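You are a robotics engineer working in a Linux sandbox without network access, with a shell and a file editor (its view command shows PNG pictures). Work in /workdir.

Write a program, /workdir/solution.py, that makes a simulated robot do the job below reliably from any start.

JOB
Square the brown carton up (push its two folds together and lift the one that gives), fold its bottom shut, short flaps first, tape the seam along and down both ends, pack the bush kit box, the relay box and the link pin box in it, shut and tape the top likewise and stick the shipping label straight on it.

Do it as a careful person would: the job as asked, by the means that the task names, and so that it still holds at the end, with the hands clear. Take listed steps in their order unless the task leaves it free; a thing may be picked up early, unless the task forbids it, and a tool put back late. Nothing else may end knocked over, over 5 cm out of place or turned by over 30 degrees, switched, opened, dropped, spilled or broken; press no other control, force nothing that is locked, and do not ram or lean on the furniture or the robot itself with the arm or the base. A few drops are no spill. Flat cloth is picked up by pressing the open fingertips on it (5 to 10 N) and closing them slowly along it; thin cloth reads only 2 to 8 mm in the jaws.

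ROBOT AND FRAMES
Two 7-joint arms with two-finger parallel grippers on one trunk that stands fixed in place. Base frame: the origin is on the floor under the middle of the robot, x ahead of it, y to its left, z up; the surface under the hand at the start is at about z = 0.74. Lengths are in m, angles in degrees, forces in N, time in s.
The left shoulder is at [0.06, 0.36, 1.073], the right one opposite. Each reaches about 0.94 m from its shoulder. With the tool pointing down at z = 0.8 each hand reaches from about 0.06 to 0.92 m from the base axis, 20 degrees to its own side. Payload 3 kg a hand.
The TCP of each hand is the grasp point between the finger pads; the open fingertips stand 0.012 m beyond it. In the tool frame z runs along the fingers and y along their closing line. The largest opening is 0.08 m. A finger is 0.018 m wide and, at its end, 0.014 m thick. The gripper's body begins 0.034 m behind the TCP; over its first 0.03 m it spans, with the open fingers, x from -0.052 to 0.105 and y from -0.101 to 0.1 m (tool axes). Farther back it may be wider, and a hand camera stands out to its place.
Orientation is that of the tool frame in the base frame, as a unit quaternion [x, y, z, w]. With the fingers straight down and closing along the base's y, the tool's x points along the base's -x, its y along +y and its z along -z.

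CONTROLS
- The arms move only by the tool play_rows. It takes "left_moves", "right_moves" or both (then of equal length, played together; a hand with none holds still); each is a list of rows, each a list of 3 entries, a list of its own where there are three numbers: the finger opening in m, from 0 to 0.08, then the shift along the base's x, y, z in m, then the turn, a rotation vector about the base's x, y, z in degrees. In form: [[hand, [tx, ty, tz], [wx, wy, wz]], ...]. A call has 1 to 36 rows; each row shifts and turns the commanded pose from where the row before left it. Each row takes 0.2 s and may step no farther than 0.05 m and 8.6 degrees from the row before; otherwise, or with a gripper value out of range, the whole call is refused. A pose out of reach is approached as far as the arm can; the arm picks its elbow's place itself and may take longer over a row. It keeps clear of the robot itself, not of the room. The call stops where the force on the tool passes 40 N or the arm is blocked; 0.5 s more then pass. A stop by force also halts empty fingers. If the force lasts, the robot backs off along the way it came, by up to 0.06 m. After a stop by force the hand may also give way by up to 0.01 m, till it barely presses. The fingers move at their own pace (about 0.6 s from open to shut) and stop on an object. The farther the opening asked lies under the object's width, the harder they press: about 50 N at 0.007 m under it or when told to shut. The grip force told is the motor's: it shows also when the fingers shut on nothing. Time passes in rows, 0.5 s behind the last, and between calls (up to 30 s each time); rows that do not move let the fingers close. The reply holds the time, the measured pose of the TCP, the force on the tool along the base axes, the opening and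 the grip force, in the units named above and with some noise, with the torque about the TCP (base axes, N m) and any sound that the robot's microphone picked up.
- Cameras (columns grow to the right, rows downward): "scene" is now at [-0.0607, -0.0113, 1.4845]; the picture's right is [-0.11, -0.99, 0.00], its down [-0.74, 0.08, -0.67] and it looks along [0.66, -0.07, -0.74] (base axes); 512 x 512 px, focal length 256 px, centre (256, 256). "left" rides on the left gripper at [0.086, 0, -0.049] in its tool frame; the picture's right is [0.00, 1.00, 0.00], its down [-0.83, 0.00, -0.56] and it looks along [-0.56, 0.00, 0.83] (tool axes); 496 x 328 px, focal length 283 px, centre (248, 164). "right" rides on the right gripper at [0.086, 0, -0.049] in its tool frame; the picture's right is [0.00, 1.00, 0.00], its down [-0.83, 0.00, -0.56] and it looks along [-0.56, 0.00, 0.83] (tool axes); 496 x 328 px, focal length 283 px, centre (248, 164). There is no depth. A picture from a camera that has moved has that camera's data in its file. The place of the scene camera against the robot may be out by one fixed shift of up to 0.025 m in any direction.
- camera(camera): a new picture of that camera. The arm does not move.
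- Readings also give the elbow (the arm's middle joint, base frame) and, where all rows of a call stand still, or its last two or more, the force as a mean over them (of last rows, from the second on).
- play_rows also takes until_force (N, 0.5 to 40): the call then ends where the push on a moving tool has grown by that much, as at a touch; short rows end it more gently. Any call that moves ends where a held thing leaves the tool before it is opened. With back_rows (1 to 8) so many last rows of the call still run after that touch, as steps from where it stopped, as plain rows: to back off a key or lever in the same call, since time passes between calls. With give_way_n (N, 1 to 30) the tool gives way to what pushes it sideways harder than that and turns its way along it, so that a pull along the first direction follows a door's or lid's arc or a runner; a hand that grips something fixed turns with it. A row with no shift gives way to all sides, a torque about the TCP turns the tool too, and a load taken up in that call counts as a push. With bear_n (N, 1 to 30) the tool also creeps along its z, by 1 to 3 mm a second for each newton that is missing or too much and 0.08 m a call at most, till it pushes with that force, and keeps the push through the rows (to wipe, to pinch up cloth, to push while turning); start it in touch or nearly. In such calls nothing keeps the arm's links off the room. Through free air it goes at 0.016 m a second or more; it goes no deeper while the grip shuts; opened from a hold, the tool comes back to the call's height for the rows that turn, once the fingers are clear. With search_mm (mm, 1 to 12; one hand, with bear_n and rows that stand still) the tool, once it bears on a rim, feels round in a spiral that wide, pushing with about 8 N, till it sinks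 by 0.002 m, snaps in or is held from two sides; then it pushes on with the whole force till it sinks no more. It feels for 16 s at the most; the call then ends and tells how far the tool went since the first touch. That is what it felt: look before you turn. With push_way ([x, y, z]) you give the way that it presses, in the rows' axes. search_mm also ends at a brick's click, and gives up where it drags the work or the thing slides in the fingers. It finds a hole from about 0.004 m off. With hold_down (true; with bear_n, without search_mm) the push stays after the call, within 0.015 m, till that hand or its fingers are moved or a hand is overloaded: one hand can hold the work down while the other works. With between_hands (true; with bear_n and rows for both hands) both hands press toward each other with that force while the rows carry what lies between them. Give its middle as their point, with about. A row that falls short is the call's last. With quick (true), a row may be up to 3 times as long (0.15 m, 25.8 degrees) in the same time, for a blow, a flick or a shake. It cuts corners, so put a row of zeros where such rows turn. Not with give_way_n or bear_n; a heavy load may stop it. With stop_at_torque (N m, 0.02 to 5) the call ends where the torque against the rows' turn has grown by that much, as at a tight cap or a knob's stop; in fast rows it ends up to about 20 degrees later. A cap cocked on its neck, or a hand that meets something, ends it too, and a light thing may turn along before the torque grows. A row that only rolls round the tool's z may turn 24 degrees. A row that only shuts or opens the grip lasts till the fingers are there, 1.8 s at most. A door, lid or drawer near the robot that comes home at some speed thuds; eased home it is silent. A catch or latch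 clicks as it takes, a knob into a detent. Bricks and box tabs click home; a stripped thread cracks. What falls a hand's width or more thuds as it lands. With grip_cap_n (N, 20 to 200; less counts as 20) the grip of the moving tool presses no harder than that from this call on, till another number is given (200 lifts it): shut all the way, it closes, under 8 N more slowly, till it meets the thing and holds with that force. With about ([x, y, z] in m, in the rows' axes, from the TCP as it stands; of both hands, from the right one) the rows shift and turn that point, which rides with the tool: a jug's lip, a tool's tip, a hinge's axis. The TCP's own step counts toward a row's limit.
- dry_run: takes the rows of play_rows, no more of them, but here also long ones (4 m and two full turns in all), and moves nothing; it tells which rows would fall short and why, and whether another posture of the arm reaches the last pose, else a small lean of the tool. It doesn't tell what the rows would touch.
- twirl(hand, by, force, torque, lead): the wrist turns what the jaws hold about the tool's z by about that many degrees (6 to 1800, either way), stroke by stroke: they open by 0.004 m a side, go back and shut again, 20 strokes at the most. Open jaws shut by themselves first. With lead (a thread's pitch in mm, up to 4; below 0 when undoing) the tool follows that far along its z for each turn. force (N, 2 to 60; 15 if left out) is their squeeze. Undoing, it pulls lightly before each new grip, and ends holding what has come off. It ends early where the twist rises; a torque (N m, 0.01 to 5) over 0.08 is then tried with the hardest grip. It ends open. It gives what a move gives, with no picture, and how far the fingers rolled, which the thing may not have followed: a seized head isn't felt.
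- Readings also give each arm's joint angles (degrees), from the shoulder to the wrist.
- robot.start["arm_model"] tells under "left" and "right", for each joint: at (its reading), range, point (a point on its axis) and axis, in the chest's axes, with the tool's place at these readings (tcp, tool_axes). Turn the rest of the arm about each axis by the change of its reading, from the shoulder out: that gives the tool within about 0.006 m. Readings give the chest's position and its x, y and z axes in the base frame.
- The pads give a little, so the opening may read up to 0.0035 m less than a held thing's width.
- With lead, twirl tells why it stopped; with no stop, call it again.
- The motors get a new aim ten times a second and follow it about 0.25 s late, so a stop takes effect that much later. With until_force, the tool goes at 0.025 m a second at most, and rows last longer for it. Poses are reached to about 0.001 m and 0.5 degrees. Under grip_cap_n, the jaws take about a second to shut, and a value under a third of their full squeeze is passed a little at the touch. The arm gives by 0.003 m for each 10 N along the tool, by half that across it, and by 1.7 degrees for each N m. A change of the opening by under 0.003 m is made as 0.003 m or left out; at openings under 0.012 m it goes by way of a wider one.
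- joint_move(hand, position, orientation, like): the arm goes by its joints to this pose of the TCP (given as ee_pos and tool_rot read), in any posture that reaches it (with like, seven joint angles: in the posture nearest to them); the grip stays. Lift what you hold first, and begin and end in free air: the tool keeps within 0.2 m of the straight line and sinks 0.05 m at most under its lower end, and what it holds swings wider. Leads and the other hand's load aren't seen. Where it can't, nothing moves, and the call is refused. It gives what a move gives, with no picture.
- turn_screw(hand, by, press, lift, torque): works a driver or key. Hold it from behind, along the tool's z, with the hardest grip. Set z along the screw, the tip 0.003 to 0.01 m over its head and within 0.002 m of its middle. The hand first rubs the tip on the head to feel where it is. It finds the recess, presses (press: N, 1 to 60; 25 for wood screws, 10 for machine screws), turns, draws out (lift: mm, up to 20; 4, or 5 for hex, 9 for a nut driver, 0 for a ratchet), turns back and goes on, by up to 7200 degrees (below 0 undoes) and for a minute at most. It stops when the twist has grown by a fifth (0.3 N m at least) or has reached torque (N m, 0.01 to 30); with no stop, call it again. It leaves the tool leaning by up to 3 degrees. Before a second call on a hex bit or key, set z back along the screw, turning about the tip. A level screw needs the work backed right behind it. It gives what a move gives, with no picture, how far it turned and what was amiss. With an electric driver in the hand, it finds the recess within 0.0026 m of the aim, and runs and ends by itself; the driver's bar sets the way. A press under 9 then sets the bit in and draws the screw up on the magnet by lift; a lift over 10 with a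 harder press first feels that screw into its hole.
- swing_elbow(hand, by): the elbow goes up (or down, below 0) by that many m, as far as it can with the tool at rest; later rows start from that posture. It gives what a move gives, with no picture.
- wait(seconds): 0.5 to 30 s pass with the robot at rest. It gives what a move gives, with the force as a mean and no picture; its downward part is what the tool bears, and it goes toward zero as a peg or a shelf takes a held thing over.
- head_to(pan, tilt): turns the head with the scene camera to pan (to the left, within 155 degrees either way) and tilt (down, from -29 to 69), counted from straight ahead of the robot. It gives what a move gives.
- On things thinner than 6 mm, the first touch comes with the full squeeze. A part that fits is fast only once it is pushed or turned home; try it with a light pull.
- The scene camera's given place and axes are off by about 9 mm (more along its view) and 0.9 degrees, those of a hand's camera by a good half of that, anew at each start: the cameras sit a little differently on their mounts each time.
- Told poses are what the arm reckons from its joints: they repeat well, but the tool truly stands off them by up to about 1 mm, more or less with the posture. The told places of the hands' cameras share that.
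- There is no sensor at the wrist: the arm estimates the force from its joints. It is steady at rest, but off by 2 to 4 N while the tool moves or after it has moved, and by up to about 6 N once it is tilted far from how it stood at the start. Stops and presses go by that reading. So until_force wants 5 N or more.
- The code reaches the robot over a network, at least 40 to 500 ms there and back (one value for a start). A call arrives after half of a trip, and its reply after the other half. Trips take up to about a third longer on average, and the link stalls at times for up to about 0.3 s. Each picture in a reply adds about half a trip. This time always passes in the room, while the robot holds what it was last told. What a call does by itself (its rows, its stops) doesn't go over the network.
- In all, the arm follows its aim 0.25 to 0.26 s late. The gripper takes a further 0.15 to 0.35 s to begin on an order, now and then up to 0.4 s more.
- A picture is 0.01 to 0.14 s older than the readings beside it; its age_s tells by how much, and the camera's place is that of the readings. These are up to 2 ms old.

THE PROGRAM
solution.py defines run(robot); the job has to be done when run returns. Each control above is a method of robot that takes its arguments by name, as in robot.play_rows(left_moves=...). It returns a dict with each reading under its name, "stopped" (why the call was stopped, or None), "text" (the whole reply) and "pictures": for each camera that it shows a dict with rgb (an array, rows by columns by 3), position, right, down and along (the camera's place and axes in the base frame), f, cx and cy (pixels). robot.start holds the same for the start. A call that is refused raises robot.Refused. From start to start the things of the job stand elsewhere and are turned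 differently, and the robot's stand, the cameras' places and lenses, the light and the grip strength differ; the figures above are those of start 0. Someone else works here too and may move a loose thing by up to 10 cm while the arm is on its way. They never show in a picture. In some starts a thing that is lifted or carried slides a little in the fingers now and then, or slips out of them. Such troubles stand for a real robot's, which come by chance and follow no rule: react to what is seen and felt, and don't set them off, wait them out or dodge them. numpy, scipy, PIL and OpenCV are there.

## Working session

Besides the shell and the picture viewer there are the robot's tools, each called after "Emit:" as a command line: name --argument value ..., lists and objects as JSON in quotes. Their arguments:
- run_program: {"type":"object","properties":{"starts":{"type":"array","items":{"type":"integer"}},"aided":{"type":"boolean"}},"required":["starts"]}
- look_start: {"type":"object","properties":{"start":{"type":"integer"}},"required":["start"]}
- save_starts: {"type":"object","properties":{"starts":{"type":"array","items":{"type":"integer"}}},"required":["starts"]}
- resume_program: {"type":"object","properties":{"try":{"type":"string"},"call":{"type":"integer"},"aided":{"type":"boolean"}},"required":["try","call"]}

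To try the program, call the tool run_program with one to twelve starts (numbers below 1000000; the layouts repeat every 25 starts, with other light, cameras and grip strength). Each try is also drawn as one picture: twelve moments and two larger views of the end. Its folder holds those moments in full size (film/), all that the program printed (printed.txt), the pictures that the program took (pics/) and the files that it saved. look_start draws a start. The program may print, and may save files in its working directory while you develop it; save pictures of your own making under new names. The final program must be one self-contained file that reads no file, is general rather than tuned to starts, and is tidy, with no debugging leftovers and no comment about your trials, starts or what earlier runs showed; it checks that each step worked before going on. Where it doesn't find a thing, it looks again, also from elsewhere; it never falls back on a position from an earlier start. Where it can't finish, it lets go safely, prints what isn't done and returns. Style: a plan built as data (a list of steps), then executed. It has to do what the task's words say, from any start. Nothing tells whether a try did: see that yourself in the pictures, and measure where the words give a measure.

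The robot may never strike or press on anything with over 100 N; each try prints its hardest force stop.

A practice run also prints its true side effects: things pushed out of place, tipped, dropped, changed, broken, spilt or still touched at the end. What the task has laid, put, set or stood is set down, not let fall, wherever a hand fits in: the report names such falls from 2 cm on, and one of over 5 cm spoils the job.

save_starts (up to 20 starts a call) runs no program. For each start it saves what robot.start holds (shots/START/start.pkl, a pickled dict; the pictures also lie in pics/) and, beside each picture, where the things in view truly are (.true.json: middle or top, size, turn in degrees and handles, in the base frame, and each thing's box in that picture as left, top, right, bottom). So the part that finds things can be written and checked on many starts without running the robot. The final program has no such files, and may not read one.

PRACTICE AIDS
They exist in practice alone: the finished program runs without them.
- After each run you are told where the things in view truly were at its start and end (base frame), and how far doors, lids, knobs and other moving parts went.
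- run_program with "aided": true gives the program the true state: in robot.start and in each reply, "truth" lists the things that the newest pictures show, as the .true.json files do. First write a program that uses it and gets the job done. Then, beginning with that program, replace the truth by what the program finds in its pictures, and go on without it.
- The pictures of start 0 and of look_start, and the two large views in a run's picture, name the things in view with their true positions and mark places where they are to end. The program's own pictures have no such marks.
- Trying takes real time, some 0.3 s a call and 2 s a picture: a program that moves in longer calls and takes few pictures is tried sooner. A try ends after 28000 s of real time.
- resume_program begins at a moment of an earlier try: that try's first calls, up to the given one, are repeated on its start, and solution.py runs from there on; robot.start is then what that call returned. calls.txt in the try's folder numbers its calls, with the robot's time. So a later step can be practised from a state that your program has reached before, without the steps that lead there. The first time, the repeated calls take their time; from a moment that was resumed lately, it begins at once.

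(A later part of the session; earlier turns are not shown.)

```bash
cd /workdir && sed -n 1,400p main/e_job.py
```

```text
# ---------------------------------------------------------------------------------------------
# The steps of the job
# ---------------------------------------------------------------------------------------------

BOX_GRIP = 25
FLAP_GRIP = 50
FULL_GRIP = 200
ROLLER_FORCE = 7
HOLDING_FORCE = 24
CARRY_HEIGHT = 0.1
CLAMP = 0.007

# Which hand packs a box, how it holds it, how far beyond the seam it goes and how high over the
# floor it may stay. The first two lie end to end across the carton, and the third lies on top.
Packing = namedtuple("Packing", "hand grasp across leeway")
PACKING = {"relay box": Packing("left", Grasp(0, 30, 0, -0.018, 0.013), 0.0495, 0.015),
           "bush kit box": Packing("right", Grasp(0, 30, 0, -0.002, 0.013), 0.026, 0.015),
           "link pin box": Packing("left", Grasp(0, 0, 0, 0, 0.013), -0.02, 0.057)}


class Job:
    """One method for each step; each looks before it acts and checks what it has done."""

    def __init__(self, robot):
        self.arms = Arms(robot)
        self.scene = Scene(self.arms)
        self.site = None
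        self.gun_home = None
        self.label_home = None
        self.taken_at = {}
        self.cleared = set()
        self.balked = []

    # ----- Taking things and putting them down ---------------------------------------------------

    def pick_up(self, name, hand, pose, width, force):
        """Go down round a thing, feeling for anything in the way, and grip it."""
        arms = self.arms
        arms.reach(hand, raised(pose, 0.055))
        self.balked.append(pose)
        require(not arms.go(hand, pose, step=0.01, until_force=9), "the fingers met something")
        self.balked.pop()
        self.taken_at[hand] = pose._replace(grip=None)
        del self.scene.places[name]
        require(abs(arms.grasp(hand, force) - width) < 0.015, f"the {name} is not in the fingers")

    def untried(self, pose):
        """Whether a pose differs from all those at which the hand has met something."""
        return all(abs(hand_points(pose) - hand_points(old)).max() > 0.015 for old in self.balked)

    def drag(self, hand, pose, shift, force):
        """Press the fingertips on a thing that lies a little below this pose, and draw it along."""
        arms = self.arms
        arms.reach(hand, pose)
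        arms.go(hand, raised(pose, -0.03), step=0.005, until_force=8)
        arms.go(hand, Pose(arms.aim[hand].p + shift), step=0.008, least=4, bear_n=force,
                push_way=[0, 0, -1])
        arms.take_up([hand])
        arms.go(hand, raised(arms.aim[hand], 0.05))

    def set_down(self, hand, pose):
        """Lower what the hand holds until it is borne; gives how far over the pose that was."""
        arms, above = self.arms, np.inf
        for _ in range(3):
            arms.go(hand, raised(pose, -0.006)._replace(grip=None), step=0.005, until_force=6)
            before, above = above, arms.measured(hand).p[2] - pose.p[2]
            if above < 0.008 or before - above < 0.006:
                break
        return above

    def let_go(self, hand, wider=0.022, up=0.07):
        arms = self.arms
        arms.go(hand, Pose(grip=min(arms.opening(hand) + wider, WIDE_OPEN)))
        self.taken_at.pop(hand, None)
        arms.go(hand, raised(arms.aim[hand], up), step=0.025)

    def put_back(self, hand):
        """Set what the hand holds down where it was taken."""
        arms, pose = self.arms, self.taken_at[hand]
        if np.linalg.norm((arms.aim[hand].p - pose.p)[:2]) > 0.02:
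            arms.rise(hand)
            arms.go(hand, arms.overhead(pose))
        arms.go(hand, raised(pose, 0.05))
        self.set_down(hand, pose)
        self.let_go(hand, 0.03)

    def back_out(self, hand):
        """Open the fingers and draw them back the way they point."""
        arms, pose = self.arms, self.arms.aim[hand]
        self.taken_at.pop(hand, None)
        if pose.p[2] < arms.ceiling:
            arms.go(hand, Pose(grip=max(pose.grip, min(arms.opening(hand) + 0.02, WIDE_OPEN))))
            arms.go(hand, Pose(pose.p - pose.R[:, 2] * 0.06), step=0.015)

    def withdraw(self):
        self.arms.rest(*HANDS)

    def recover(self):
        """Draw the hands clear, putting back what they hold, and look at the carton again."""
        arms = self.arms
        arms.take_up(HANDS)
        if self.taken_at:
            arms.move({hand: [Pose()] for hand in self.taken_at}, least=6)
        loaded = [hand for hand in self.taken_at if arms.opening(hand) > 0.01]
        for hand in HANDS:
            if hand not in loaded:
                self.back_out(hand)
        arms.rest(*(hand for hand in HANDS if hand not in loaded))
        for hand in loaded:
            self.put_back(hand)
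        arms.rest(*HANDS)
        if self.scene.carton:
            self.scene.inspect_carton()

    # ----- Making room ---------------------------------------------------------------------------

    def choose_site(self, poses_at, liked, obstacles, needed=()):
        """A spot for the carton near the one liked, with room for the hands in these poses.

        The carton itself keeps clear of the obstacles, and of the hand poses that are `needed`.
        """
        def merit(site):
            x, y, _ = site
            cartons = [Carton(x, y, yaw, HINGES["bottom"]) for yaw in (TAPING, 55, 90)]
            shut = Carton(x, y, TAPING, HINGES["bottom"], 0, 90, 90, 90)
            room = min(clearance(poses_at(x, y), obstacles), 0.025,
                       gap(np.vstack([rim_of("carton", at) for at in cartons]), obstacles) - 0.02,
                       *(clearance([pose], blocks_of("carton", shut)) for pose in needed))
            stretch = max(np.hypot(x - 0.06, y - 0.36) - 0.7, np.hypot(x - 0.06, y + 0.36) - 0.75, 0)
            return room - 0.1 * np.linalg.norm(site - liked) - 0.5 * stretch

        nearest = max(self.scene.near + 0.1, 0.63)
        return max(block(nearest + np.arange(4) * 0.01, np.arange(-0.08, 0.13, 0.01), (TABLE,)),
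                   key=merit)

    def survey(self):
        """Find everything, and choose the spot where the carton is folded and taped."""
        scene = self.scene
        scene.survey()
        grasp = absolute(GUN_HOLD, scene.places["tape gun"])._replace(grip=0.06)
        self.site = self.choose_site(closing_poses, vec(0.66, 0.03, TABLE),
                                     scene.obstacles("flat carton", *BOXES),
                                     [raised(grasp, up) for up in (0, 0.05, 0.1)]
                                     + drawing_poses(scene.places["label"]))

    def choose_grasp(self, name):
        """The plainest grasp that the arm reaches with the hand clear of all else, or None."""
        place, obstacles = self.scene.locate(name), self.scene.obstacles(name)
        hand = PACKING[name].hand
        best, least = None, np.inf
        for cost, grasp in box_grasps(place, hand):
            if cost > least:
                break
            pose = box_pose(place, grasp)
            room = min(clearance([pose, raised(pose, 0.04)], obstacles),
                       hand_points(pose)[:, 2].min() - TABLE + 0.005, 0.01)
            cost += (0.01 - room) * 1500
            if room > 0 and cost < least and self.untried(pose) and all(
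                    self.arms.posture(hand, raised(pose, up))[1] > 6 for up in (0, CARRY_HEIGHT)):
                best, least = grasp, cost
        return best

    def free_spot(self, name, grasp):
        """A place for a box at the side of the table, turned as it will lie in the carton."""
        scene, side = self.scene, SIDE[PACKING[name].hand]
        obstacles = scene.obstacles(name)
        yaw = wrap(90 + grasp.side, 180, 135 * side) - grasp.side
        packing = PACKING[name].grasp._replace(side=-90 * side - yaw)

        def merit(place):
            if not scene.on_table(place.x, place.y, 0.06):
                return -9
            room = min(clearance([box_pose(place, grasp), box_pose(place, packing)], obstacles),
                       gap(rim_of(name, place), obstacles) - 0.03)
            return (8 * min(room, 0.02) + min(abs(place.y - self.site[1]), 0.54)
                    - 0.3 * abs(place.x - 0.66) - 0.05 * abs(place.y))

        spots = block(np.arange(0.58, 0.82, 0.02), side * np.arange(0.3, 0.69, 0.015))
        return max((scene.places[name]._replace(x=x, y=y, yaw=yaw) for x, y in spots), key=merit)

    def way_out(self, name):
        """How to drag a box toward open ground: the hand, its pose and the shift; or None."""
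        arms, place, obstacles = self.arms, self.scene.locate(name), self.scene.obstacles(name)
        shoulder = arms.chain[PACKING[name].hand].points[0]

        def merit(goal):
            return (min(gap(rim_of(name, goal), obstacles), 0.08)
                    - 10 * scrape(name, place, goal, obstacles)
                    - max(np.hypot(goal.x - shoulder[0], goal.y - shoulder[1]) - 0.72, 0)
                    - 0.1 * np.linalg.norm(middle(goal) - middle(place)))

        goals = [place._replace(x=x, y=y)
                 for x, y in block(*np.add.outer(place[:2], np.arange(-0.18, 0.19, 0.03)))
                 if self.scene.on_table(x, y, 0.04)]
        for goal in sorted(goals, key=merit, reverse=True)[:12]:
            if merit(goal) < merit(place) + 0.01:
                break
            shift = middle(goal) - middle(place)
            point = middle(place, place.size[2] + 0.02) - unit(shift) * 0.006
            for tilt, heading, hand in product((0, 25, 40, 55), range(-180, 180, 30), HANDS):
                pose = fingertips_at(point, tool(heading, tilt, 1), 0.0, UP)
                path = [pose._replace(p=pose.p + shift * share - UP * 0.02) for share in (0, 0.5, 1)]
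                if clearance(path, obstacles) > 0.008 and all(
                        arms.posture(hand, stage)[1] > 8 for stage in path):
                    return hand, pose, shift
        return None

    def draw_out(self, name):
        """Drag a box that cannot be grasped where it lies."""
        self.scene.inspect(name, PACKING[name].hand)
        if not self.choose_grasp(name):
            way_out = self.way_out(name)
            require(way_out, f"the {name} cannot be got at")
            hand, pose, shift = way_out
            self.arms.rest(other(hand))
            self.drag(hand, pose, shift, 9)
            self.arms.rest(hand)
            x, y, _ = middle(self.scene.places[name]) + shift
            self.scene.places[name] = self.scene.places[name]._replace(x=x, y=y)

    def set_aside(self, name):
        """Move a box to the side, out of the way of the work."""
        arms, scene = self.arms, self.scene
        if not self.choose_grasp(name):
            self.draw_out(name)
        hand, grasp = PACKING[name].hand, self.choose_grasp(name)
        arms.rest(other(hand))
        place = scene.inspect(name, hand, scene.places[name].yaw + grasp.side if grasp else 180)
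        grasp = self.choose_grasp(name)
        require(grasp is not None, f"there is no room to take the {name}")
        spot = self.free_spot(name, grasp)
        taking, setting = box_pose(place, grasp), box_pose(spot, grasp)
        self.pick_up(name, hand, taking, taking.grip - 0.027, BOX_GRIP)
        first, last = (wrap(at.yaw + grasp.side, near=115 * SIDE[hand]) for at in (place, spot))
        halfway = place._replace(x=min(place.x, 0.8), yaw=(first + last) / 2 - grasp.side)
        arms.go(hand, *(raised(box_pose(at, grasp), up)._replace(grip=None) for at, up in (
            (place, CARRY_HEIGHT), (halfway, CARRY_HEIGHT), (spot, CARRY_HEIGHT), (spot, 0.025))),
            step=0.03)
        require(arms.opening(hand) > 0.02, f"the {name} has slipped out")
        self.set_down(hand, setting)
        scene.places[name] = spot
        self.let_go(hand)

    def clear_boxes(self, dragging=False):
        """Set aside the boxes that lie near the work, as far as they can be got at."""
        for name in BOXES:
            near = abs(self.scene.locate(name).y - self.site[1]) < 0.44
            if near and name not in self.cleared and (self.choose_grasp(name)
                                                      or dragging and self.way_out(name)):
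                self.set_aside(name)
                self.cleared.add(name)

    # ----- Squaring the carton up ----------------------------------------------------------------

    def opening_room(self, flat, obstacles):
        return clearance([opening_pose(flat, hand, stage) for hand in HANDS
                          for stage in OPENING[:1] + OPENING[7::2]], obstacles)

    def slide_flat(self):
        """Slide the flat carton, under two fingertips, to where both folds can be got at."""
        arms, scene, name = self.arms, self.scene, "flat carton"
        obstacles = scene.obstacles(name)
        boxes = [item for box in BOXES for item in blocks_of(box, scene.locate(box))]
        for slides_left in (3, 2, 1, 0):
            hand = HANDS[int(scene.locate(name).y < -0.01)]
            arms.rest(other(hand))
            flat = scene.inspect(name, hand)

            def merit(goal):
                return (min(self.opening_room(goal, obstacles), 0.02)
                        - scrape(name, flat, goal, obstacles)
                        + 0.3 * min(gap(rim_of(name, goal), boxes), 0.05)
                        - 0.03 * np.linalg.norm(middle(goal) - middle(flat)))

            spots = block(np.arange(scene.near + 0.1, 0.76, 0.015), np.arange(-0.16, 0.17, 0.015))
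            goal = max((flat._replace(x=x, y=y) for x, y in spots), key=merit)
            if merit(flat) > merit(goal) - 0.006 or not slides_left:
                break
            heading = flat.yaw + 90 - 90 * SIDE[hand]
            point = middle(flat, 0.035) - way(heading) * 0.035
            self.drag(hand, pressing_pose(point, heading, 0, 0.07), middle(goal) - middle(flat), 12)
            scene.places[name] = goal
        require(self.opening_room(flat, obstacles) > -0.003, "there is no room to open the carton")

    def square_up(self):
        """Push the folds together, follow the one that rises, and stand the carton bottom up."""
        arms, scene = self.arms, self.scene
        flat = scene.places["flat carton"]
        x, y, _ = self.choose_site(standing_poses, self.site, scene.obstacles("flat carton"))

        def through(stages, **options):
            return arms.both(lambda hand: [opening_pose(flat, hand, stage) for stage in stages],
                             **options)

        for hand in HANDS:
            arms.travel(hand, opening_pose(flat, hand, OPENING[0]))
        arms.both(lambda hand: [raised(opening_pose(flat, hand, OPENING[0]), 0.03)])
        require(not through(OPENING[:1], step=0.01, until_force=12), "the fingers met something")
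        through(OPENING[1:-2], least=4)
        with suppress(Trouble):  # where the walls meet their stops, a force stop does no harm
            through(OPENING[-2:], least=6)
        through(OPENING[-1:], least=3)
        lifted = (arms.aim["left"].p + arms.aim["right"].p) / 2 + UP * 0.06
        high, standing = vec(x, y, lifted[2]), vec(x, y, STANDING)
        carried = [(lifted, 0), ((lifted + high) / 2, 45), (high, 90), (standing + UP * 0.012, 90)]
        arms.both(lambda hand: [standing_pose(flat, hand, *stage) for stage in carried], spin=6)
        arms.both(lambda hand: [standing_pose(flat, hand, standing, 90)], step=0.004)
        arms.both(lambda hand: [standing_pose(flat, hand, standing, 90, 0.075),
                                standing_pose(flat, hand, standing + UP * 0.05, 90, 0.11)],
                  step=0.01)
        del scene.places["flat carton"]
        scene.carton = Carton(x, y, 53, HINGES["bottom"], -9)
        carton = scene.inspect_carton()
        require(abs(carton.skew) < 20, "the carton is not square")

    # ----- Folding -------------------------------------------------------------------------------

    def swivel(self, yaw):
        """Pinch an upright long flap and slide the carton round until its seam has this heading."""
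        arms, scene = self.arms, self.scene
        for _ in range(3):
            carton = scene.carton
            goal = carton._replace(x=self.site[0], y=self.site[1], yaw=yaw)
            if np.linalg.norm(middle(carton) - middle(goal)) < 0.022 and abs(carton.yaw - yaw) < 6:
                return
            stages = [Carton(*values) for values in np.linspace(carton, goal, 10)]
            choices = [(hand, flap) for flap in reversed(HANDS) for hand in HANDS
                       if getattr(carton, flap) < 25 and self.pinchable(hand, flap, carton)]
            require(choices, "no upright flap is within reach")
            hand, flap = max(choices, key=lambda choice: sum(self.pinchable(*choice, stage)
                                                             for stage in stages[3::3]))
            poses = [pinching_pose(stage, hand, flap) for stage in stages]
            arms.rest(other(hand))
            arms.reach(hand, raised(poses[0], 0.06)._replace(grip=0.05))
            arms.go(hand, poses[0], step=0.02)
            require(0.001 < arms.grasp(hand, FLAP_GRIP) < 0.008, "the flap is not in the fingers")
            arms.go(hand, *(raised(pose, 0.001) for pose in poses[1:]))
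            self.let_go(hand, 0.04)
            scene.inspect_carton(x=goal.x, y=goal.y, yaw=yaw)
        raise Trouble("the carton does not slide into place")

    def pinchable(self, hand, flap, carton):
        return self.arms.can_reach(hand, pinching_pose(carton, hand, flap))

    def fold_short_flaps(self):
        """Press both short flaps down from the ends, and crease one long flap over them.

        The lower fingers stay on the short flaps and keep the carton from sliding. Halfway they
        step out from under the long flap, one after the other, so that it can be pressed flat.
        """
        arms, scene = self.arms, self.scene
        carton = scene.carton
        under, beyond = 0.046 if carton.left < 25 else 0.058, 0.097

        def level(height, depth):
            return (under, height), (under - 0.081, height + 0.047), depth

        def folding(angle, inward, height=0.004, depth=0.024):
            return (inward, height), (0.058 * sin(angle) - 0.011 * cos(angle),
                                      0.058 * cos(angle) + 0.011 * sin(angle)), depth

        def through(*stages, hands=HANDS, step=0.008):
            arms.move({hand: [end_on_pose(carton, hand, *stage) for stage in stages]
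                       for hand in hands}, step=step, spin=3, ramp=True)

        for hand in HANDS:
            arms.travel(hand, end_on_pose(carton, hand, *level(0.13, -0.06)),
                        POSTURES["end on"][hand])
        through(level(0.13, -0.06), level(0.055, -0.025), step=0.03)
        through(level(0.05, 0.012), level(0.032, 0.024), level(0.005, 0.024))
        through(*(folding(angle, under) for angle in (0, 20, 40, 55)))
        for hand in HANDS:
            through(folding(38, under, 0.014), folding(35, under, 0.016, -0.028),
                    folding(35, beyond, 0.028, -0.028), folding(35, beyond, 0.028),
                    folding(35, beyond), folding(55, beyond), hands=[hand])
        through(*(folding(angle, beyond) for angle in (72, 90, 72, 52, 32)))
        through(folding(32, beyond, 0.02), folding(32, beyond, 0.02, -0.06), step=0.02)
        carton = scene.inspect_carton(left=40, right=carton.right, short=85)
        require(carton.left > 28 and carton.short > 50, "the short flaps have sprung back")

    def fold_long_flaps(self):
        """Fold the left flap and then the right one, each while the other hand backs the carton."""
        arms, scene = self.arms, self.scene
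        carton = scene.carton

        def right(*stage):
            return flap_pose(carton, "right", *stage)

        arms.travel("left", bracing_pose(carton, 0.06))
        arms.travel("right", right(-40), POSTURES["long flaps"]["right"])
        arms.move({"left": [bracing_pose(carton, 0.1), bracing_pose(carton, 0.06)],
                   "right": [right(-40, 0.09), right(-40, 0.03, 40)]})
        arms.go("right", right(0, 0.004, 40), step=0.008)
        arms.go("left", bracing_pose(carton), step=0.008)
        arms.go("right", right(-12, 0.06, 48),
                *(right(angle, 0.057) for angle in (12, 30, 50, 72, 92)), step=0.008)
        arms.both(lambda hand: [raised(arms.aim[hand], 0.08)], step=0.02)
        carton = scene.inspect_carton(left=42, right=42, short=85)
```

```bash
cd /workdir && sed -n 400,750p main/e_job.py; cat main/dev.py
```

```text
        carton = scene.inspect_carton(left=42, right=42, short=85)
        require(min(carton.left, carton.right) > 28, "the long flaps have sprung back")

    # ----- Taping --------------------------------------------------------------------------------

    def take_gun(self):
        """Lift the gun; gives how it first sat in the fingers."""
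        arms, scene = self.arms, self.scene
        arms.rest("right")
        gun = scene.inspect("tape gun", "left")
        pose = absolute(GUN_HOLD, gun)._replace(grip=0.06)
        self.pick_up("tape gun", "left", pose, 0.02, FULL_GRIP)
        self.gun_home = self.gun_home or gun
        self.taken_at["left"] = absolute(GUN_HOLD, self.gun_home)
        gripped = scene.in_fingers("tape gun", "left", GUN_HOLD)
        arms.go("left", raised(arms.aim["left"], 0.03), step=0.01)
        arms.rise("left")
        return gripped

    def hold_down(self):
        self.arms.press("right", -UP, HOLDING_FORCE - self.arms.force("right")[2], 0.0004)

    def tape_is_cut(self):
        """Whether the snap of the blade was heard later than the rip of the roll."""
        return self.arms.heard.rfind("snap") > self.arms.heard.rfind("rip")

    def tape(self):
        """Hold the flaps shut and run the gun up one end, along the seam and down the other."""
        arms, scene, carton = self.arms, self.scene, self.scene.carton
        ahead, aside = way(carton.yaw), way(carton.yaw + 90)
        felt = np.zeros(3)

        def roll(stages, onto=None, give=0.0011):
            poses = [taping_pose(carton, *stage, hold=hold) for stage in stages]
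            if onto is not None:
                arms.press("left", onto, ROLLER_FORCE, give)
                felt[:] = arms.aim["left"].p - poses[0].p
            arms.go("left", *(pose._replace(p=pose.p + felt) for pose in poses), step=0.005,
                    spin=2.5)

        gripped = self.take_gun()
        arms.go("left", taping_pose(carton, -0.16, 0.1, -10, 0.15))
        holding = [pressing_pose(on_top(carton, 0.05, 0, height), carton.yaw + heading, tilt, grip)
                   for heading, tilt, height, grip in HOLDING]
        arms.reach("right", holding[0], POSTURES["holding"]["right"])
        arms.go("right", *holding[1:], step=0.005, spin=5, ramp=True)
        self.hold_down()
        arms.go("left", taping_pose(carton, -0.165, 0.03, -12, 0.05))
        hold = slipped(GUN_HOLD, gripped, scene.in_fingers("tape gun", "left", GUN_HOLD))
        arms.heard = ""
        roll(STROKE["approach"])
        roll(STROKE["near end"], ahead)
        roll(STROKE["onto the top"], -UP, 0.0004)
        behind = pressing_pose(on_top(carton, -0.02, -0.045, -0.006), carton.yaw + 80, 45, 0.06)
        arms.go("right", raised(arms.aim["right"], 0.02), step=0.005)
        arms.go("right", Pose(arms.aim["right"].p + UP * 0.01 - aside * 0.1, behind.R))
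        roll(STROKE["seam"])
        arms.go("right", raised(behind, 0.034))
        arms.go("right", behind, step=0.01)
        self.hold_down()
        roll(STROKE["round the edge"])
        roll(STROKE["far end"], -ahead)
        for stage in STROKE["cutting"]:
            if not self.tape_is_cut():
                roll([stage])
        roll(STROKE["away"])
        require(self.tape_is_cut() or "rip" not in arms.heard, "the tape is not cut")
        arms.go("right", raised(behind, 0.05))
        arms.rest("right")
        arms.go("left", taping_pose(carton, 0.05, 0.1, 0, 0.08))

    def return_gun(self):
        """Lay the gun where it first lay; if it has fallen elsewhere, fetch it from there."""
        home = self.gun_home
        for _ in range(2):
            if "left" in self.taken_at:
                self.put_back("left")
                self.scene.places["tape gun"] = home
            gun = self.scene.inspect("tape gun", "left")
            if np.linalg.norm(middle(gun) - middle(home)) < 0.025 and abs(gun.yaw - home.yaw) < 15:
                return
            self.take_gun()
        raise Trouble("the gun is not in its place")

    def check_tape(self):
        carton = self.scene.inspect_carton(left=90, right=90, short=90)
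        require(min(carton.left, carton.right) > 75, "the tape does not hold the flaps")
        self.scene.inspect_tape()

    # ----- Turning over and packing --------------------------------------------------------------

    def turn_over(self):
        """Clamp the carton between the hands and tip it forward, a quarter turn at a time."""
        arms, scene = self.arms, self.scene
        carton = scene.carton
        x, y, _ = self.choose_site(packing_poses, self.site, scene.obstacles("carton"))
        half_height = (carton.z + CARD / 2 - TABLE) / 2

        def clamp(*stages, **options):
            arms.both(lambda hand: [clamping_pose(hand, *stage) for stage in stages], **options)

        def tip(offset, halves, roll, tilts):
            stages = []
            for angle in range(0, 91, 15):
                height = halves[0] * sin(angle) + halves[1] * cos(angle) + 0.015
                point = vec(x, y, TABLE + height) + turn(LEFT, angle) @ offset
                stages.append((point, 0, roll + angle, np.interp(angle, (0, 90), tilts), CLAMP))
            clamp(*stages, step=0.02, spin=6)
            clamp((point - UP * 0.015, 0, roll + 90, tilts[1], CLAMP),
                  (point - UP * 0.015, 0, roll + 90, tilts[1], -0.008), step=0.004)
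            return point - UP * 0.015

        first = on_top(carton, -0.045, 0, -0.028)
        for hand in HANDS:
            arms.travel(hand, clamping_pose(hand, first, carton.yaw, 0, 30, -0.04),
                        POSTURES["turning"][hand])
        clamp((first + UP * 0.08, carton.yaw, 0, 20, -0.03), (first, carton.yaw, 0, 12, -0.015))
        clamp((first, carton.yaw, 0, 12, CLAMP), (first + UP * 0.015, carton.yaw, 0, 12, CLAMP),
              step=0.005)
        require((arms.force("left") - arms.force("right"))[1] > 10,
                "the carton is not between the hands")
        offset = vec(-0.045, 0, first[2] - TABLE - half_height)
        point = tip(offset, (HALF_LENGTH, half_height), 0, (12, 0))
        second = vec(x + 0.004, y, point[2])
        clamp((second, 0, 90, 0, -0.008), step=0.02)
        clamp((second, 0, 90, 0, CLAMP), step=0.005)
        point = tip(vec(0.004, 0, 0.045), (half_height, HALF_LENGTH), 90, (0, -14))
        clamp((point + UP * 0.02, 0, 180, -14, -0.03), (point + UP * 0.2, 0, 180, -14, -0.08))
        scene.carton = Carton(x, y, 0, HINGES["top"])
        scene.inspect_carton()

    def spread_flaps(self):
        """Bend both long flaps out, so that a hand fits in between them."""
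        arms, scene = self.arms, self.scene
        carton = scene.carton

        def inside(hand, angle):
            return flap_pose(carton, hand, angle, 0.058, 20, inside=True)

        start = {"left": max(carton.left, 0) + 10, "right": max(carton.right, 0) + 10}
        for hand in HANDS:
            arms.travel(hand, inside(hand, start[hand]), POSTURES["long flaps"][hand])
        arms.both(lambda hand: [raised(inside(hand, start[hand]), 0.04), inside(hand, start[hand])],
                  step=0.025)
        arms.both(lambda hand: [inside(hand, angle)
                                for angle in (-15, -30, -45, -60, -80, -100, -80, -60, -40)],
                  step=0.01)
        arms.both(lambda hand: [raised(arms.aim[hand], 0.1)], step=0.03)
        carton = scene.inspect_carton(left=-30, right=-30)
        require(max(carton.left, carton.right) < -15, "the long flaps have sprung back")

    def packing_grasp(self, name):
        """The grasp for lowering a box into the carton, or None if it lies badly for that."""
        hand, grasp = PACKING[name][:2]
        place = self.scene.locate(name)
        grasp = grasp._replace(side=180 * round((-90 * SIDE[hand] - place.yaw) / 180))
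        pose = box_pose(place, grasp)
        fits = (abs(wrap(place.yaw - 90, 180)) < 45 and self.arms.can_reach(hand, pose)
                and clearance([pose], self.scene.obstacles(name)) > 0.008 and self.untried(pose))
        return grasp if fits else None

    def pack(self, name):
        """Carry a box to its place in the middle of the carton, lying across it."""
        arms, scene = self.arms, self.scene
        hand = PACKING[name].hand
        arms.rest(other(hand))
        if name not in scene.places and scene.in_carton(name, hand):
            return
        for moves_left in (2, 1, 0):
            if self.packing_grasp(name):
                scene.inspect(name, hand, -90 * SIDE[hand])
            grasp = self.packing_grasp(name)
            if grasp:
                break
            require(moves_left, f"the {name} lies badly")
            self.set_aside(name)
        carton, place = scene.carton, scene.places[name]
        heading = carton.yaw - 90 * SIDE[hand]
        x, y, _ = middle(carton) + way(heading) * PACKING[name].across
        goal = place._replace(x=x, y=y, yaw=heading - grasp.side, z=TABLE + 2 * CARD)
        hold = relative(box_pose(place, grasp), place)
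        self.pick_up(name, hand, box_pose(place, grasp), place.size[1], BOX_GRIP)
        over = carton.z + FLAP + 0.015
        beside = place._replace(y=np.clip(place.y, y - 0.34, y + 0.34), z=TABLE + CARRY_HEIGHT)
        arms.go(hand, *(absolute(hold, at) for at in (
            place._replace(z=beside.z), beside, beside._replace(z=over), goal._replace(z=over))))
        carried = scene.in_fingers(name, hand, hold, place.size)
        require(abs(carried.dip) < 13, f"the {name} has turned in the fingers")
        slip = carried.x + sin(carried.dip) * place.size[2] / 2
        if abs(slip) > 0.0035:
            hold = hold._replace(p=hold.p - AHEAD * slip)
        arms.go(hand, absolute(hold, goal._replace(z=over)))
        self.lower_in(name, absolute(hold, goal), way(heading))
        self.let_go(hand, 0.012, 0.2)
        require(scene.in_carton(name, hand), f"the {name} is not in the carton")

    def lower_in(self, name, pose, across):
        """Lower a box into the carton; where it catches, try a little to either side."""
        hand = PACKING[name].hand
        for nudge in (0, 0.004, -0.004):
            nudged = pose._replace(p=pose.p + across * nudge)
            self.arms.go(hand, raised(nudged, 0.102), step=0.02)
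            if self.set_down(hand, nudged) < PACKING[name].leeway:
                return
        raise Trouble(f"the {name} does not go down")

    def raise_flaps(self):
        """Push the spread long flaps back up."""
        arms, scene = self.arms, self.scene
        carton = scene.carton

        def outside(hand, angle, radius=0.06):
            return flap_pose(carton, hand, angle, radius, 42)

        for hand in HANDS:
            arms.travel(hand, outside(hand, -68, 0.078), POSTURES["long flaps"][hand])
        arms.both(lambda hand: [outside(hand, -68, 0.078)])
        arms.both(lambda hand: [outside(hand, angle)
                                for angle in (-68, -45, -25, -5, 10, -10, -25)], step=0.01)
        arms.both(lambda hand: [raised(arms.aim[hand], 0.06)])
        carton = scene.inspect_carton(yaw=carton.yaw + 180, left=-7, right=-7)
        require(min(carton.left, carton.right) > -20, "the long flaps have sprung back")

    # ----- Labelling -----------------------------------------------------------------------------

    def take_label(self):
        """Pinch the end that stands out over the feeder, and draw the label off; gives the hold."""
        arms = self.arms
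        arms.rest("left")
        label = self.scene.inspect("label", "right")
        self.label_home = self.label_home or label
        require(np.linalg.norm(middle(label) - middle(self.label_home)) < 0.03,
                "the label is no longer on the feeder")
        poses = drawing_poses(label)
        arms.travel("right", poses[0], POSTURES["label"]["right"])
        arms.go("right", poses[0])
        arms.go("right", *poses[1:3], step=0.008)
        arms.grasp("right", FULL_GRIP)
        arms.go("right", *poses[3:], step=0.005, least=2)
        return label_hold(label)

    def lay_label(self):
        """Lay the label beside the tape, far end first, and hold that end while letting go."""
        arms, scene = self.arms, self.scene
        if self.label_home and scene.label_on_carton():
            return
        goal = label_place(scene.carton)
        hold = self.take_label()
        arms.go("right", raised(arms.aim["right"], 0.04), label_pose(goal, hold, -0.01, 0.11, 45))
        view = scene.view_of("left", middle(goal, 0.08), goal.yaw + 35, 0.33, 45)
        hold = relative(hold, scene.in_fingers("held label", "right", hold, view=view))
        arms.go("right", *(label_pose(goal, hold, *stage) for stage in LAYING), step=0.005, spin=3)
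        arms.reach("left", dabbing_pose(goal, 0.08, 0.07, 232, 38), POSTURES["label"]["left"])
        arms.go("left", dabbing_pose(goal, 0.04, 0.02, 232, 38))
        arms.go("left", dabbing_pose(goal, 0.04, -0.004, 232, 38), step=0.005)
        arms.go("right", Pose(grip=0.012))
        arms.go("right", label_pose(goal, hold, -0.075, 0.024, 50),
                label_pose(goal, hold, -0.1, 0.04, 45), step=0.005)
        arms.rest("right")
        arms.go("left", raised(arms.aim["left"], 0.03), step=0.006)

    def press_label(self):
        """Press the label down all over, and check that it lies straight."""
        arms, scene = self.arms, self.scene
        label = scene.label_on_carton()
        require(label, "the label is not on the carton")
        arms.reach("left", dabbing_pose(label, 0.044, 0.04), POSTURES["label"]["left"])
        for grip, direction in ((0.014, -1), (0.044, 1)):
            arms.go("left", *(dabbing_pose(label, along * direction, height)._replace(grip=grip)
                              for along in np.linspace(-0.044, 0.044, 5)
                              for height in (0.014, -0.004, -0.004, 0.014)), step=0.007)
        label = scene.label_on_carton()
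        require(label and abs(label.yaw - scene.carton.yaw) < 6, "the label lies askew")


# ---------------------------------------------------------------------------------------------
# The plan
# ---------------------------------------------------------------------------------------------

ATTEMPTS = 6

# After a step has failed, the work is taken up again `back` steps before it.
Step = namedtuple("Step", "goal action arguments back", defaults=((), 0))


def closing(face):
    return [
        Step("turn the carton's ends to the hands", Job.swivel, (90,)),
        Step(f"fold the short {face} flaps", Job.fold_short_flaps, back=1),
        Step("turn the carton for taping", Job.swivel, (TAPING,)),
        Step(f"fold the long {face} flaps", Job.fold_long_flaps),
        Step(f"tape the {face}", Job.tape),
        Step("put the tape gun back", Job.return_gun),
        Step(f"make sure of the {face} tape", Job.check_tape, back=2),
    ]


PLAN = [
    Step("find the things", Job.survey),
    Step("move the boxes out of the way", Job.clear_boxes),
    Step("make room round the flat carton", Job.slide_flat),
    Step("move the boxes that it hemmed in", Job.clear_boxes, (True,)),
    Step("square the carton up", Job.square_up, back=2),
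    *closing("bottom"),
    Step("turn the carton over", Job.turn_over),
    Step("spread the top flaps", Job.spread_flaps),
    *(Step(f"pack the {name}", Job.pack, (name,)) for name in PACKING),
    Step("raise the top flaps", Job.raise_flaps),
    *closing("top"),
    Step("lay the label on the top", Job.lay_label),
    Step("press the label down", Job.press_label, back=1),
    Step("draw the hands clear", Job.withdraw),
]


def get_clear(job):
    """Whether the hands got free after a failed step."""
    for _ in range(ATTEMPTS):
        try:
            job.recover()
            return True
        except (Trouble, job.arms.robot.Refused) as trouble:
            print(f"Could not get clear: {trouble}")
    return False


def execute(job, plan):
    """Work through the plan, trying again after trouble; gives the steps that were not done."""
    index, failures = 0, Counter()
    while index < len(plan):
        step = plan[index]
        try:
            step.action(job, *step.arguments)
            index += 1
        except (Trouble, job.arms.robot.Refused) as trouble:
            print(f"Could not {step.goal}: {trouble}")
            failures[index] += 1
            if not get_clear(job) or failures[index] == ATTEMPTS:
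                break
            index -= step.back
    return plan[index:]


def run(robot):
    left_over = execute(Job(robot), PLAN)
    print("Not done: " + "; ".join(step.goal for step in left_over) if left_over else "All done.")


# ======================= development harness (not part of the final program) ==================
import os, pickle, time, base64, traceback, zlib
_log = open('log.txt', 'w', buffering=1)
def print(*a): _log.write(' '.join(str(x) for x in a) + '\n')
def r3(v, k=3): return str(np.round(np.asarray(v, float), k).tolist()).replace(' ', '')
def ri(v): return str(np.round(np.asarray(v, float)).astype(int).tolist()).replace(' ', '')
SHOTS = []
class Spy:
    def __init__(s, robot, n=0):
        s.robot = robot; s.start = robot.start; s.Refused = robot.Refused; s.n = n; s.truth = {}; s.last = dict(robot.start); s.verbose = s.trace = False
    def __getattr__(s, name):
        if name.startswith('__'): raise AttributeError(name)
        def call(**kw):
            try: rep = getattr(s.robot, name)(**kw)
            except s.Refused as e:
                print('   REFUSED', name, str(e)[:80]); raise
            finally: s.n += 1
            s.last.update(rep)
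            if name == 'camera':
                t = rep.get('truth') or []; t = t['things'] if isinstance(t, dict) else t
                s.truth.update({x['name']: x for x in t}); c = kw['camera']; p = dict(rep['pictures'][c])
                p['rgb'] = cv2.imencode('.png', p['rgb'])[1]
                SHOTS.append(dict(n=s.n, camera=c, picture=p, opening=s.last.get(c + '_grip_width'), truth={x['name']: x for x in t}, step=STEP[0], hand=[s.last.get(c + k) for k in ('_ee_pos', '_tool_rot')]))
            snd = [l[7:].strip() for l in rep['text'].split('\n') if l.startswith('heard')]
            if snd and (s.verbose or any(w.strip() != 'rip' for x in snd for w in x.split(','))): print('   #%d heard' % s.n, *snd)
            if rep['stopped'] and 'as was asked' not in rep['stopped']: print('   #%d STOP' % s.n, rep['stopped'][:90], ri(s.last['left_wrist_force']), ri(s.last['right_wrist_force']))
            for k in rep:
                if 'out of reach' in k: print('   #%d FAR' % s.n, k[:5], str(rep[k])[:60], ri(s.last[k.split()[0] + '_joint angles']))
            if s.verbose and name != 'camera': print('   #%d' % s.n, name[:4], *['%s %s F%s g%.3f q%s' % (h[0], r3(s.last[h + '_ee_pos']), ri(s.last[h + '_wrist_force']), s.last[h + '_grip_width'], ri(s.last[h + '_joint angles'])) for h in HANDS if h + '_moves' in kw or kw.get('hand') == h])
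            return rep
        return call
STEP = ['']; SPY = [None]
def true_place(name):
    T = SPY[0].truth
    if name == 'flat carton':
        t = T.get('brown carton inside')
        if t: u, a = way(t['yaw']), way(t['yaw'] + 90); p = vec(*t['top']) + 0.075 * u + 0.045 * a; return p[0], p[1], t['yaw']
    t = T.get({'tape gun': 'red tape gun', 'label': 'shipping label'}.get(name, name))
    if t and 'centre' in t: return t['centre'][0], t['centre'][1], t['yaw'] + 90 * (name in ('label', 'relay box'))
def true_carton():
    T = SPY[0].truth; o = []
    t = T.get('brown carton inside')
    if t: o.append('%s %d' % (r3(t['top']), t['yaw']))
    for k in ('bottom', 'top'):
        o.append(k[0] + ':' + ','.join('%d' % T[n]['now'] if n in T else '-' for n in ('brown carton %s %s flap' % (w, k) for w in ('front', 'back', 'left', 'right'))))
    if 'brown carton left wall' in T: o.append('w%d' % T['brown carton left wall']['now'])
    return ' '.join(o)
_fit = fit
def fit(views, thing, guess, doubt, *a, **kw):
    place, share = _fit(views, thing, guess, doubt, *a, **kw)
    name = next((n for n, t in THINGS.items() if t is thing), '?'); t = true_place(name) if SPY[0] else None
    if abs(guess.z) < 0.1: print('   held', name, r3(vec(place.x, place.y, place.z) * 1e3, 1), r3([place.yaw, place.dip], 1), 'q%.2f' % share)
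    elif name == 'carton': print('   fit carton', r3(place[:2], 4), '%.1f z%.3f' % place[2:4], ri(place[4:]), 'q%.2f' % share, '| true', true_carton())
    else: print('   fit', name, r3(place[:2]), '%.1f' % place.yaw, 'q%.2f' % share, 'err %.1f %.1f %.1f' % ((place.x - t[0]) * 1e3, (place.y - t[1]) * 1e3, wrap(place.yaw - t[2], thing.period)) if t else '')
    return place, share
_move = Arms.move
def traced_move(self, paths, *a, **kw):
    if not SPY[0] or not SPY[0].trace or 'go' in vars(self) or STEP[0].startswith('tape') or 'until_force' in kw or 'bear_n' in kw: return _move(self, paths, *a, **kw)
    for goals in zip(*paths.values()):
        _move(self, {h: [g] for h, g in zip(paths, goals)}, *a, **kw)
        if kw.get('step', 1) <= 0.02:
            self.robot.camera(camera='scene'); print('   #%d' % SPY[0].n, *['%s%s' % (h[0], ri(self.force(h))) for h in paths], true_carton())
    return False
Arms.move = traced_move
_press = Arms.press
def press(self, hand, direction, force, give):
    free, p0, out, go = self.force(hand), self.aim[hand].p, [], self.go
    def spy(*a, **k):
        go(*a, **k); out.append('%.0f:%.1f/%.1f' % ((self.aim[hand].p - p0) @ direction * 1e3, (free - self.force(hand)) @ direction, self.opening(hand) * 1e3))
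        if SPY[0].trace: self.robot.camera(camera='scene'); print('      ', out[-1], 'r', ri(self.force('right')), true_carton())
    self.go = spy; tr = SPY[0].trace
    try: return _press(self, hand, direction, force, give)
    finally: del self.go; print('   press', hand[0], *out, 'r', ri(self.force('right')), 'G%.0f' % self.reading['left_grasp_force'])
Arms.press = press
_down = Job.set_down
def set_down(self, hand, pose):
    above = _down(self, hand, pose); print('   down %.0f mm' % (above * 1e3), ri(self.arms.force(hand))); return above
Job.set_down = set_down
_shows = Scene.tape_shows
def tape_shows(self, view, points):
    w = view.chroma[..., 0] - view.chroma[..., 2]; a = way(self.carton.yaw + 90) * 0.042; on, l, r = (view.sample(w, points + a * s) for s in (0, 1, -1))
    print('   tape %.3f' % np.median(on - (l + r) / 2)); return _shows(self, view, points)
Scene.tape_shows = tape_shows
def save_shots(): pickle.dump(SHOTS, open('shots.pkl', 'wb'))

def pack_state(job):
    sc = job.scene
    return dict(aim={h: tuple(p) for h, p in job.arms.aim.items()}, job={k: v for k, v in vars(job).items() if k not in ('arms', 'scene', 'put_back', 'taken_at', 'gun_home', 'label_home', 'balked')}, home=job.gun_home and tuple(job.gun_home), taken={h: tuple(p) for h, p in job.taken_at.items()},
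                scene={k: v for k, v in vars(sc).items() if k not in ('arms', 'cameras', 'views', 'places', 'carton', 'board')}, board=tuple(sc.board), places={k: tuple(v) for k, v in sc.places.items()},
                carton=sc.carton and tuple(sc.carton), cams={k: (c.mount, c.table) for k, c in sc.cameras.items()})
def unpack_state(job, st):
    sc = job.scene; job.arms.aim = {h: Pose(*p) for h, p in st['aim'].items()}; vars(job).update(st['job']); vars(sc).update(st['scene'])
    sc.board = Place(*st['board']) if 'board' in st else Place(sc.board[0], sum(sc.board[1:]) / 2, 0)
    job.gun_home = st.get('home') and Place(*st['home']); job.taken_at = {h: Pose(*p) for h, p in st.get('taken', {}).items()}
    sc.places = {k: Place(*v[:5], v[5] if len(v) > 5 else BOXES.get(k, [None])[0]) for k, v in st['places'].items()}; sc.carton = st['carton'] and Carton(*st['carton'])
    for k, (m, t) in st['cams'].items(): sc.cameras[k].mount, sc.cameras[k].table = m, t
def run(robot):
    st = pickle.loads(base64.b64decode(STATE)) if STATE else None
    SPY[0] = robot = Spy(robot, st['n'] if st else 0); job = Job(robot); t0 = time.time(); first = [st['step'] if st else 0]; fails = [0]
    if st: unpack_state(job, st)
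    def wrapped(i, step):
        def action(job, *a):
            if i < first[0] or i in SKIP: return
            first[0] = 0
            name = 'state%d.pkl' % i
            while os.path.exists(name): name = name[:-4] + 'r.pkl'
            pickle.dump({**pack_state(job), 'n': robot.n, 'step': i}, open(name, 'wb')); STEP[0] = step.goal; robot.verbose = i in VERBOSE; robot.trace = i in TRACE
            if i > LAST: raise SystemExit
            print('[%d] %s #%d t%.0f real %.0f' % (i, step.goal, robot.n, robot.last['clock'], time.time() - t0))
            try: step.action(job, *a)
            except Trouble as e:
                print('   TROUBLE #%d' % robot.n, e, '@', ','.join('%s:%d' % (f.name, f.lineno) for f in traceback.extract_tb(e.__traceback__)[1:3])); fails[0] += 1
                if fails[0] >= TRIES: raise SystemExit
                raise
            if i == 0: print('   site', r3(job.site[:2]), 'table', r3([job.scene.near, job.scene.left, job.scene.right]), r3(job.scene.board[:3]))
        return step._replace(action=action)
    try: print('GAVE UP' if execute(job, [wrapped(i, s) for i, s in enumerate(PLAN)]) else 'DONE')
    except SystemExit: pass
    except Exception: print(traceback.format_exc()[-700:])
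    print('end #%d t%.0f real %.0f' % (robot.n, robot.last['clock'], time.time() - t0)); save_shots()
_snap = Scene.snap
def snap(self, name):
    v = _snap(self, name); t = SPY[0].truth.pop('shipping label', None) if SPY[0] and 'label' in STEP[0] else None
    if t: e = vec(*t['centre']) - middle(label_place(self.carton)); print('   label #%d' % SPY[0].n, ri(vec(e @ way(self.carton.yaw), e @ way(self.carton.yaw + 90), e[2]) * 1e3), '%.0f' % wrap(t['yaw'] + 90 - self.carton.yaw, 180), t['tilt'], t['foot_top_z'])
    return v
Scene.snap = snap
```

```bash
cd /workdir && cat x/e_label.py; cat tools/B; cat tools/S; cat tools/off.py; ls runs | tail -20
```

```text
def run(robot):
    SPY[0] = robot = Spy(robot, 0); job = Job(robot); arms, scene = job.arms, job.scene
    try:
        job.survey()
        arms.rest("left"); label = scene.inspect("label", "right"); poses = drawing_poses(label); hold = label_hold(label)
        arms.travel("right", poses[0], POSTURES["label"]["right"]); arms.go("right", poses[0])
        scene.view_of("left", middle(label) - way(label.yaw) * 0.04, label.yaw + 100, 0.3, 62)
        def show(tag):
            scene.snap("left"); t = robot.truth.pop('shipping label', None); m = arms.measured("right")
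            f = lambda p: ri(vec((p - middle(label)) @ way(label.yaw), (p - middle(label)) @ way(label.yaw + 90), p[2] - label.z) * 1e3)
            print(tag, 'tip', f(m.p + m.R[:, 2] * FINGER_TIP), 'g%.4f' % arms.opening("right"), ri(arms.force("right")), 'G%.0f' % arms.reading['right_grasp_force'], t and (f(vec(*t['centre'])), '%.0f' % wrap(t['yaw'] + 90 - label.yaw, 180), t['tilt'], t['foot_top_z']))
        arms.go("right", *poses[1:3], step=0.008); show('at')
        for g in (0.04, 0.02): arms.go("right", Pose(grip=g), grip_cap_n=200); show('closing')
        arms.grasp("right", FULL_GRIP); show('shut')
        last = poses[2]
        for p in poses[3:]:
            for k in (0.33, 0.67, 1): arms.go("right", p._replace(p=last.p + (p.p - last.p) * k), step=0.005, least=2); show('draw')
            last = p
    except Exception: print(traceback.format_exc()[-700:])
    save_shots()
#!/usr/bin/env python
"""B [last=N] [v=1,2] [tries=N] [from=RUN:STEP] [skip=..] [extra=file]: builds the development solution.py"""
import sys,base64,pickle,ast,glob
o=dict(a.split('=') for a in sys.argv[1:]); st=None
if 'from' in o:
    r,k=o['from'].split(':'); d=glob.glob(f'/workdir/runs/{r}*')[0]; raw=open(f'{d}/state{k}.pkl','rb').read(); st=base64.b64encode(raw)
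    print('resume',d.split('/')[-1],'call',pickle.loads(raw)['n'],'| calls.txt:',open(d+'/calls.txt').read().strip().split('\n')[-1][:60])
src=''.join(open(f'/workdir/main/{f}.py').read() for f in('a_base','b_vision','c_scene','d_poses','e_job','dev'))
src+=f"\nSTATE={st!r}\nLAST={o.get('last',99)}\nVERBOSE=[{o.get('v','')}]\nTRACE=[{o.get('t','')}]\nSKIP=[{o.get('skip','')}]\nTRIES={o.get('tries',4)}\n"+(open(o['extra']).read() if 'extra' in o else '')
ast.parse(src); open('/workdir/solution.py','w').write(src)
#!/usr/bin/env python
"""S RUN: the notable lines of each start's log"""
import sys,glob,re
for d in sorted(glob.glob(f'/workdir/runs/{sys.argv[1]}*')):
    L=open(d+'/log.txt').read().split('\n'); print('==',d.split('/')[-1],*[l.strip() for l in L if 'site' in l][:1]); step=''; tape=[]; down=[]; q=[]; n=0
    for l in L:
        if l.startswith('['): step=l.split(']')[0]+']'; continue
        t=l.strip()
        if t.startswith('tape'): tape.append(t[6:9]); continue
        if t.startswith('down'): down.append(t.split()[1]); continue
        if t.startswith('fit carton'): q.append(re.search(r' q(\S+)',t)[1]); continue
        if t.startswith('fit') and 'err' in t:
            e=list(map(float,t.split('err')[1].split()))
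            if max(abs(e[0]),abs(e[1]))<4.5 or step=='[0]': continue
        elif t.startswith('held'):
            v=eval(re.findall(r'\[.*?\]',t)[0]); a=eval(re.findall(r'\[.*?\]',t)[1])
            if max(map(abs,a))<3 and max(map(abs,v))<8: continue
        elif t.startswith('press'):
            if len(t.split(' r [')[0].split())<9: continue
        elif t.endswith('heard snap') or t.endswith('heard rip, snap') or t.startswith(('site','Could','fit')) or not t: continue
        elif t.startswith('label'):
            last=t; continue
        n+=1
        if n<int(sys.argv[2] if len(sys.argv)>2 else 14) or t.startswith(('end','DONE','GAVE')): print(' ',step,t.replace('stopped in ','').replace('the commanded pose is now the measured one','')[:150])
    print('  tape',*tape,'| down',*down,'|',[l.strip() for l in L if l.startswith('   label')][-1:],'| fits',len(q))
import pickle,sys,os,numpy as np
exec(open('/workdir/main/a_base.py').read()+open('/workdir/main/b_vision.py').read()+open('/workdir/main/c_scene.py').read())
def r3(v,k=3): return str(np.round(np.asarray(v,float),k).tolist()).replace(' ','')
def load(run):
    S=pickle.load(open(f'/workdir/runs/{run}/shots.pkl','rb')); cams={n:Camera(n) for n in('scene','left','right')}
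    for s in S:
        p=s['picture']; p['rgb']=cv2.imdecode(p['rgb'],1); s['view']=View(cams[s['camera']],p,s['opening'])
    return S,cams
def overlay(s,parts,k=2,col=(255,0,255),im=None):
    v=s['view']; im=cv2.resize(s['picture']['rgb'],None,fx=k,fy=k,interpolation=cv2.INTER_CUBIC) if im is None else im
    w,n=v.outline(parts)
    for p in (w@v.project(np.vstack(parts))+.5)*k-.5: cv2.circle(im,tuple((p*16).round().astype(int).tolist()),12,col,-1,cv2.LINE_AA,4)
    return im
def save(ims,cols,name='/workdir/view/a.png'):
    h=max(i.shape[0] for i in ims); w=max(i.shape[1] for i in ims); ims=[np.pad(i,((0,h-i.shape[0]),(0,w-i.shape[1]),(0,0))) for i in ims]; ims+=[ims[0]*0]*(-len(ims)%cols)
    cv2.imwrite(name,np.vstack([np.hstack(ims[i:i+cols]) for i in range(0,len(ims),cols)])[...,::-1])
093_start11
093_start13
093_start14
093_start15
093_start18
093_start20
093_start6
094_start25
094_start29
094_start33
094_start35
094_start36
094_start39
094_start41
094_start42
094_start47
094_start49
095_start41
096_start36
096_start42
```

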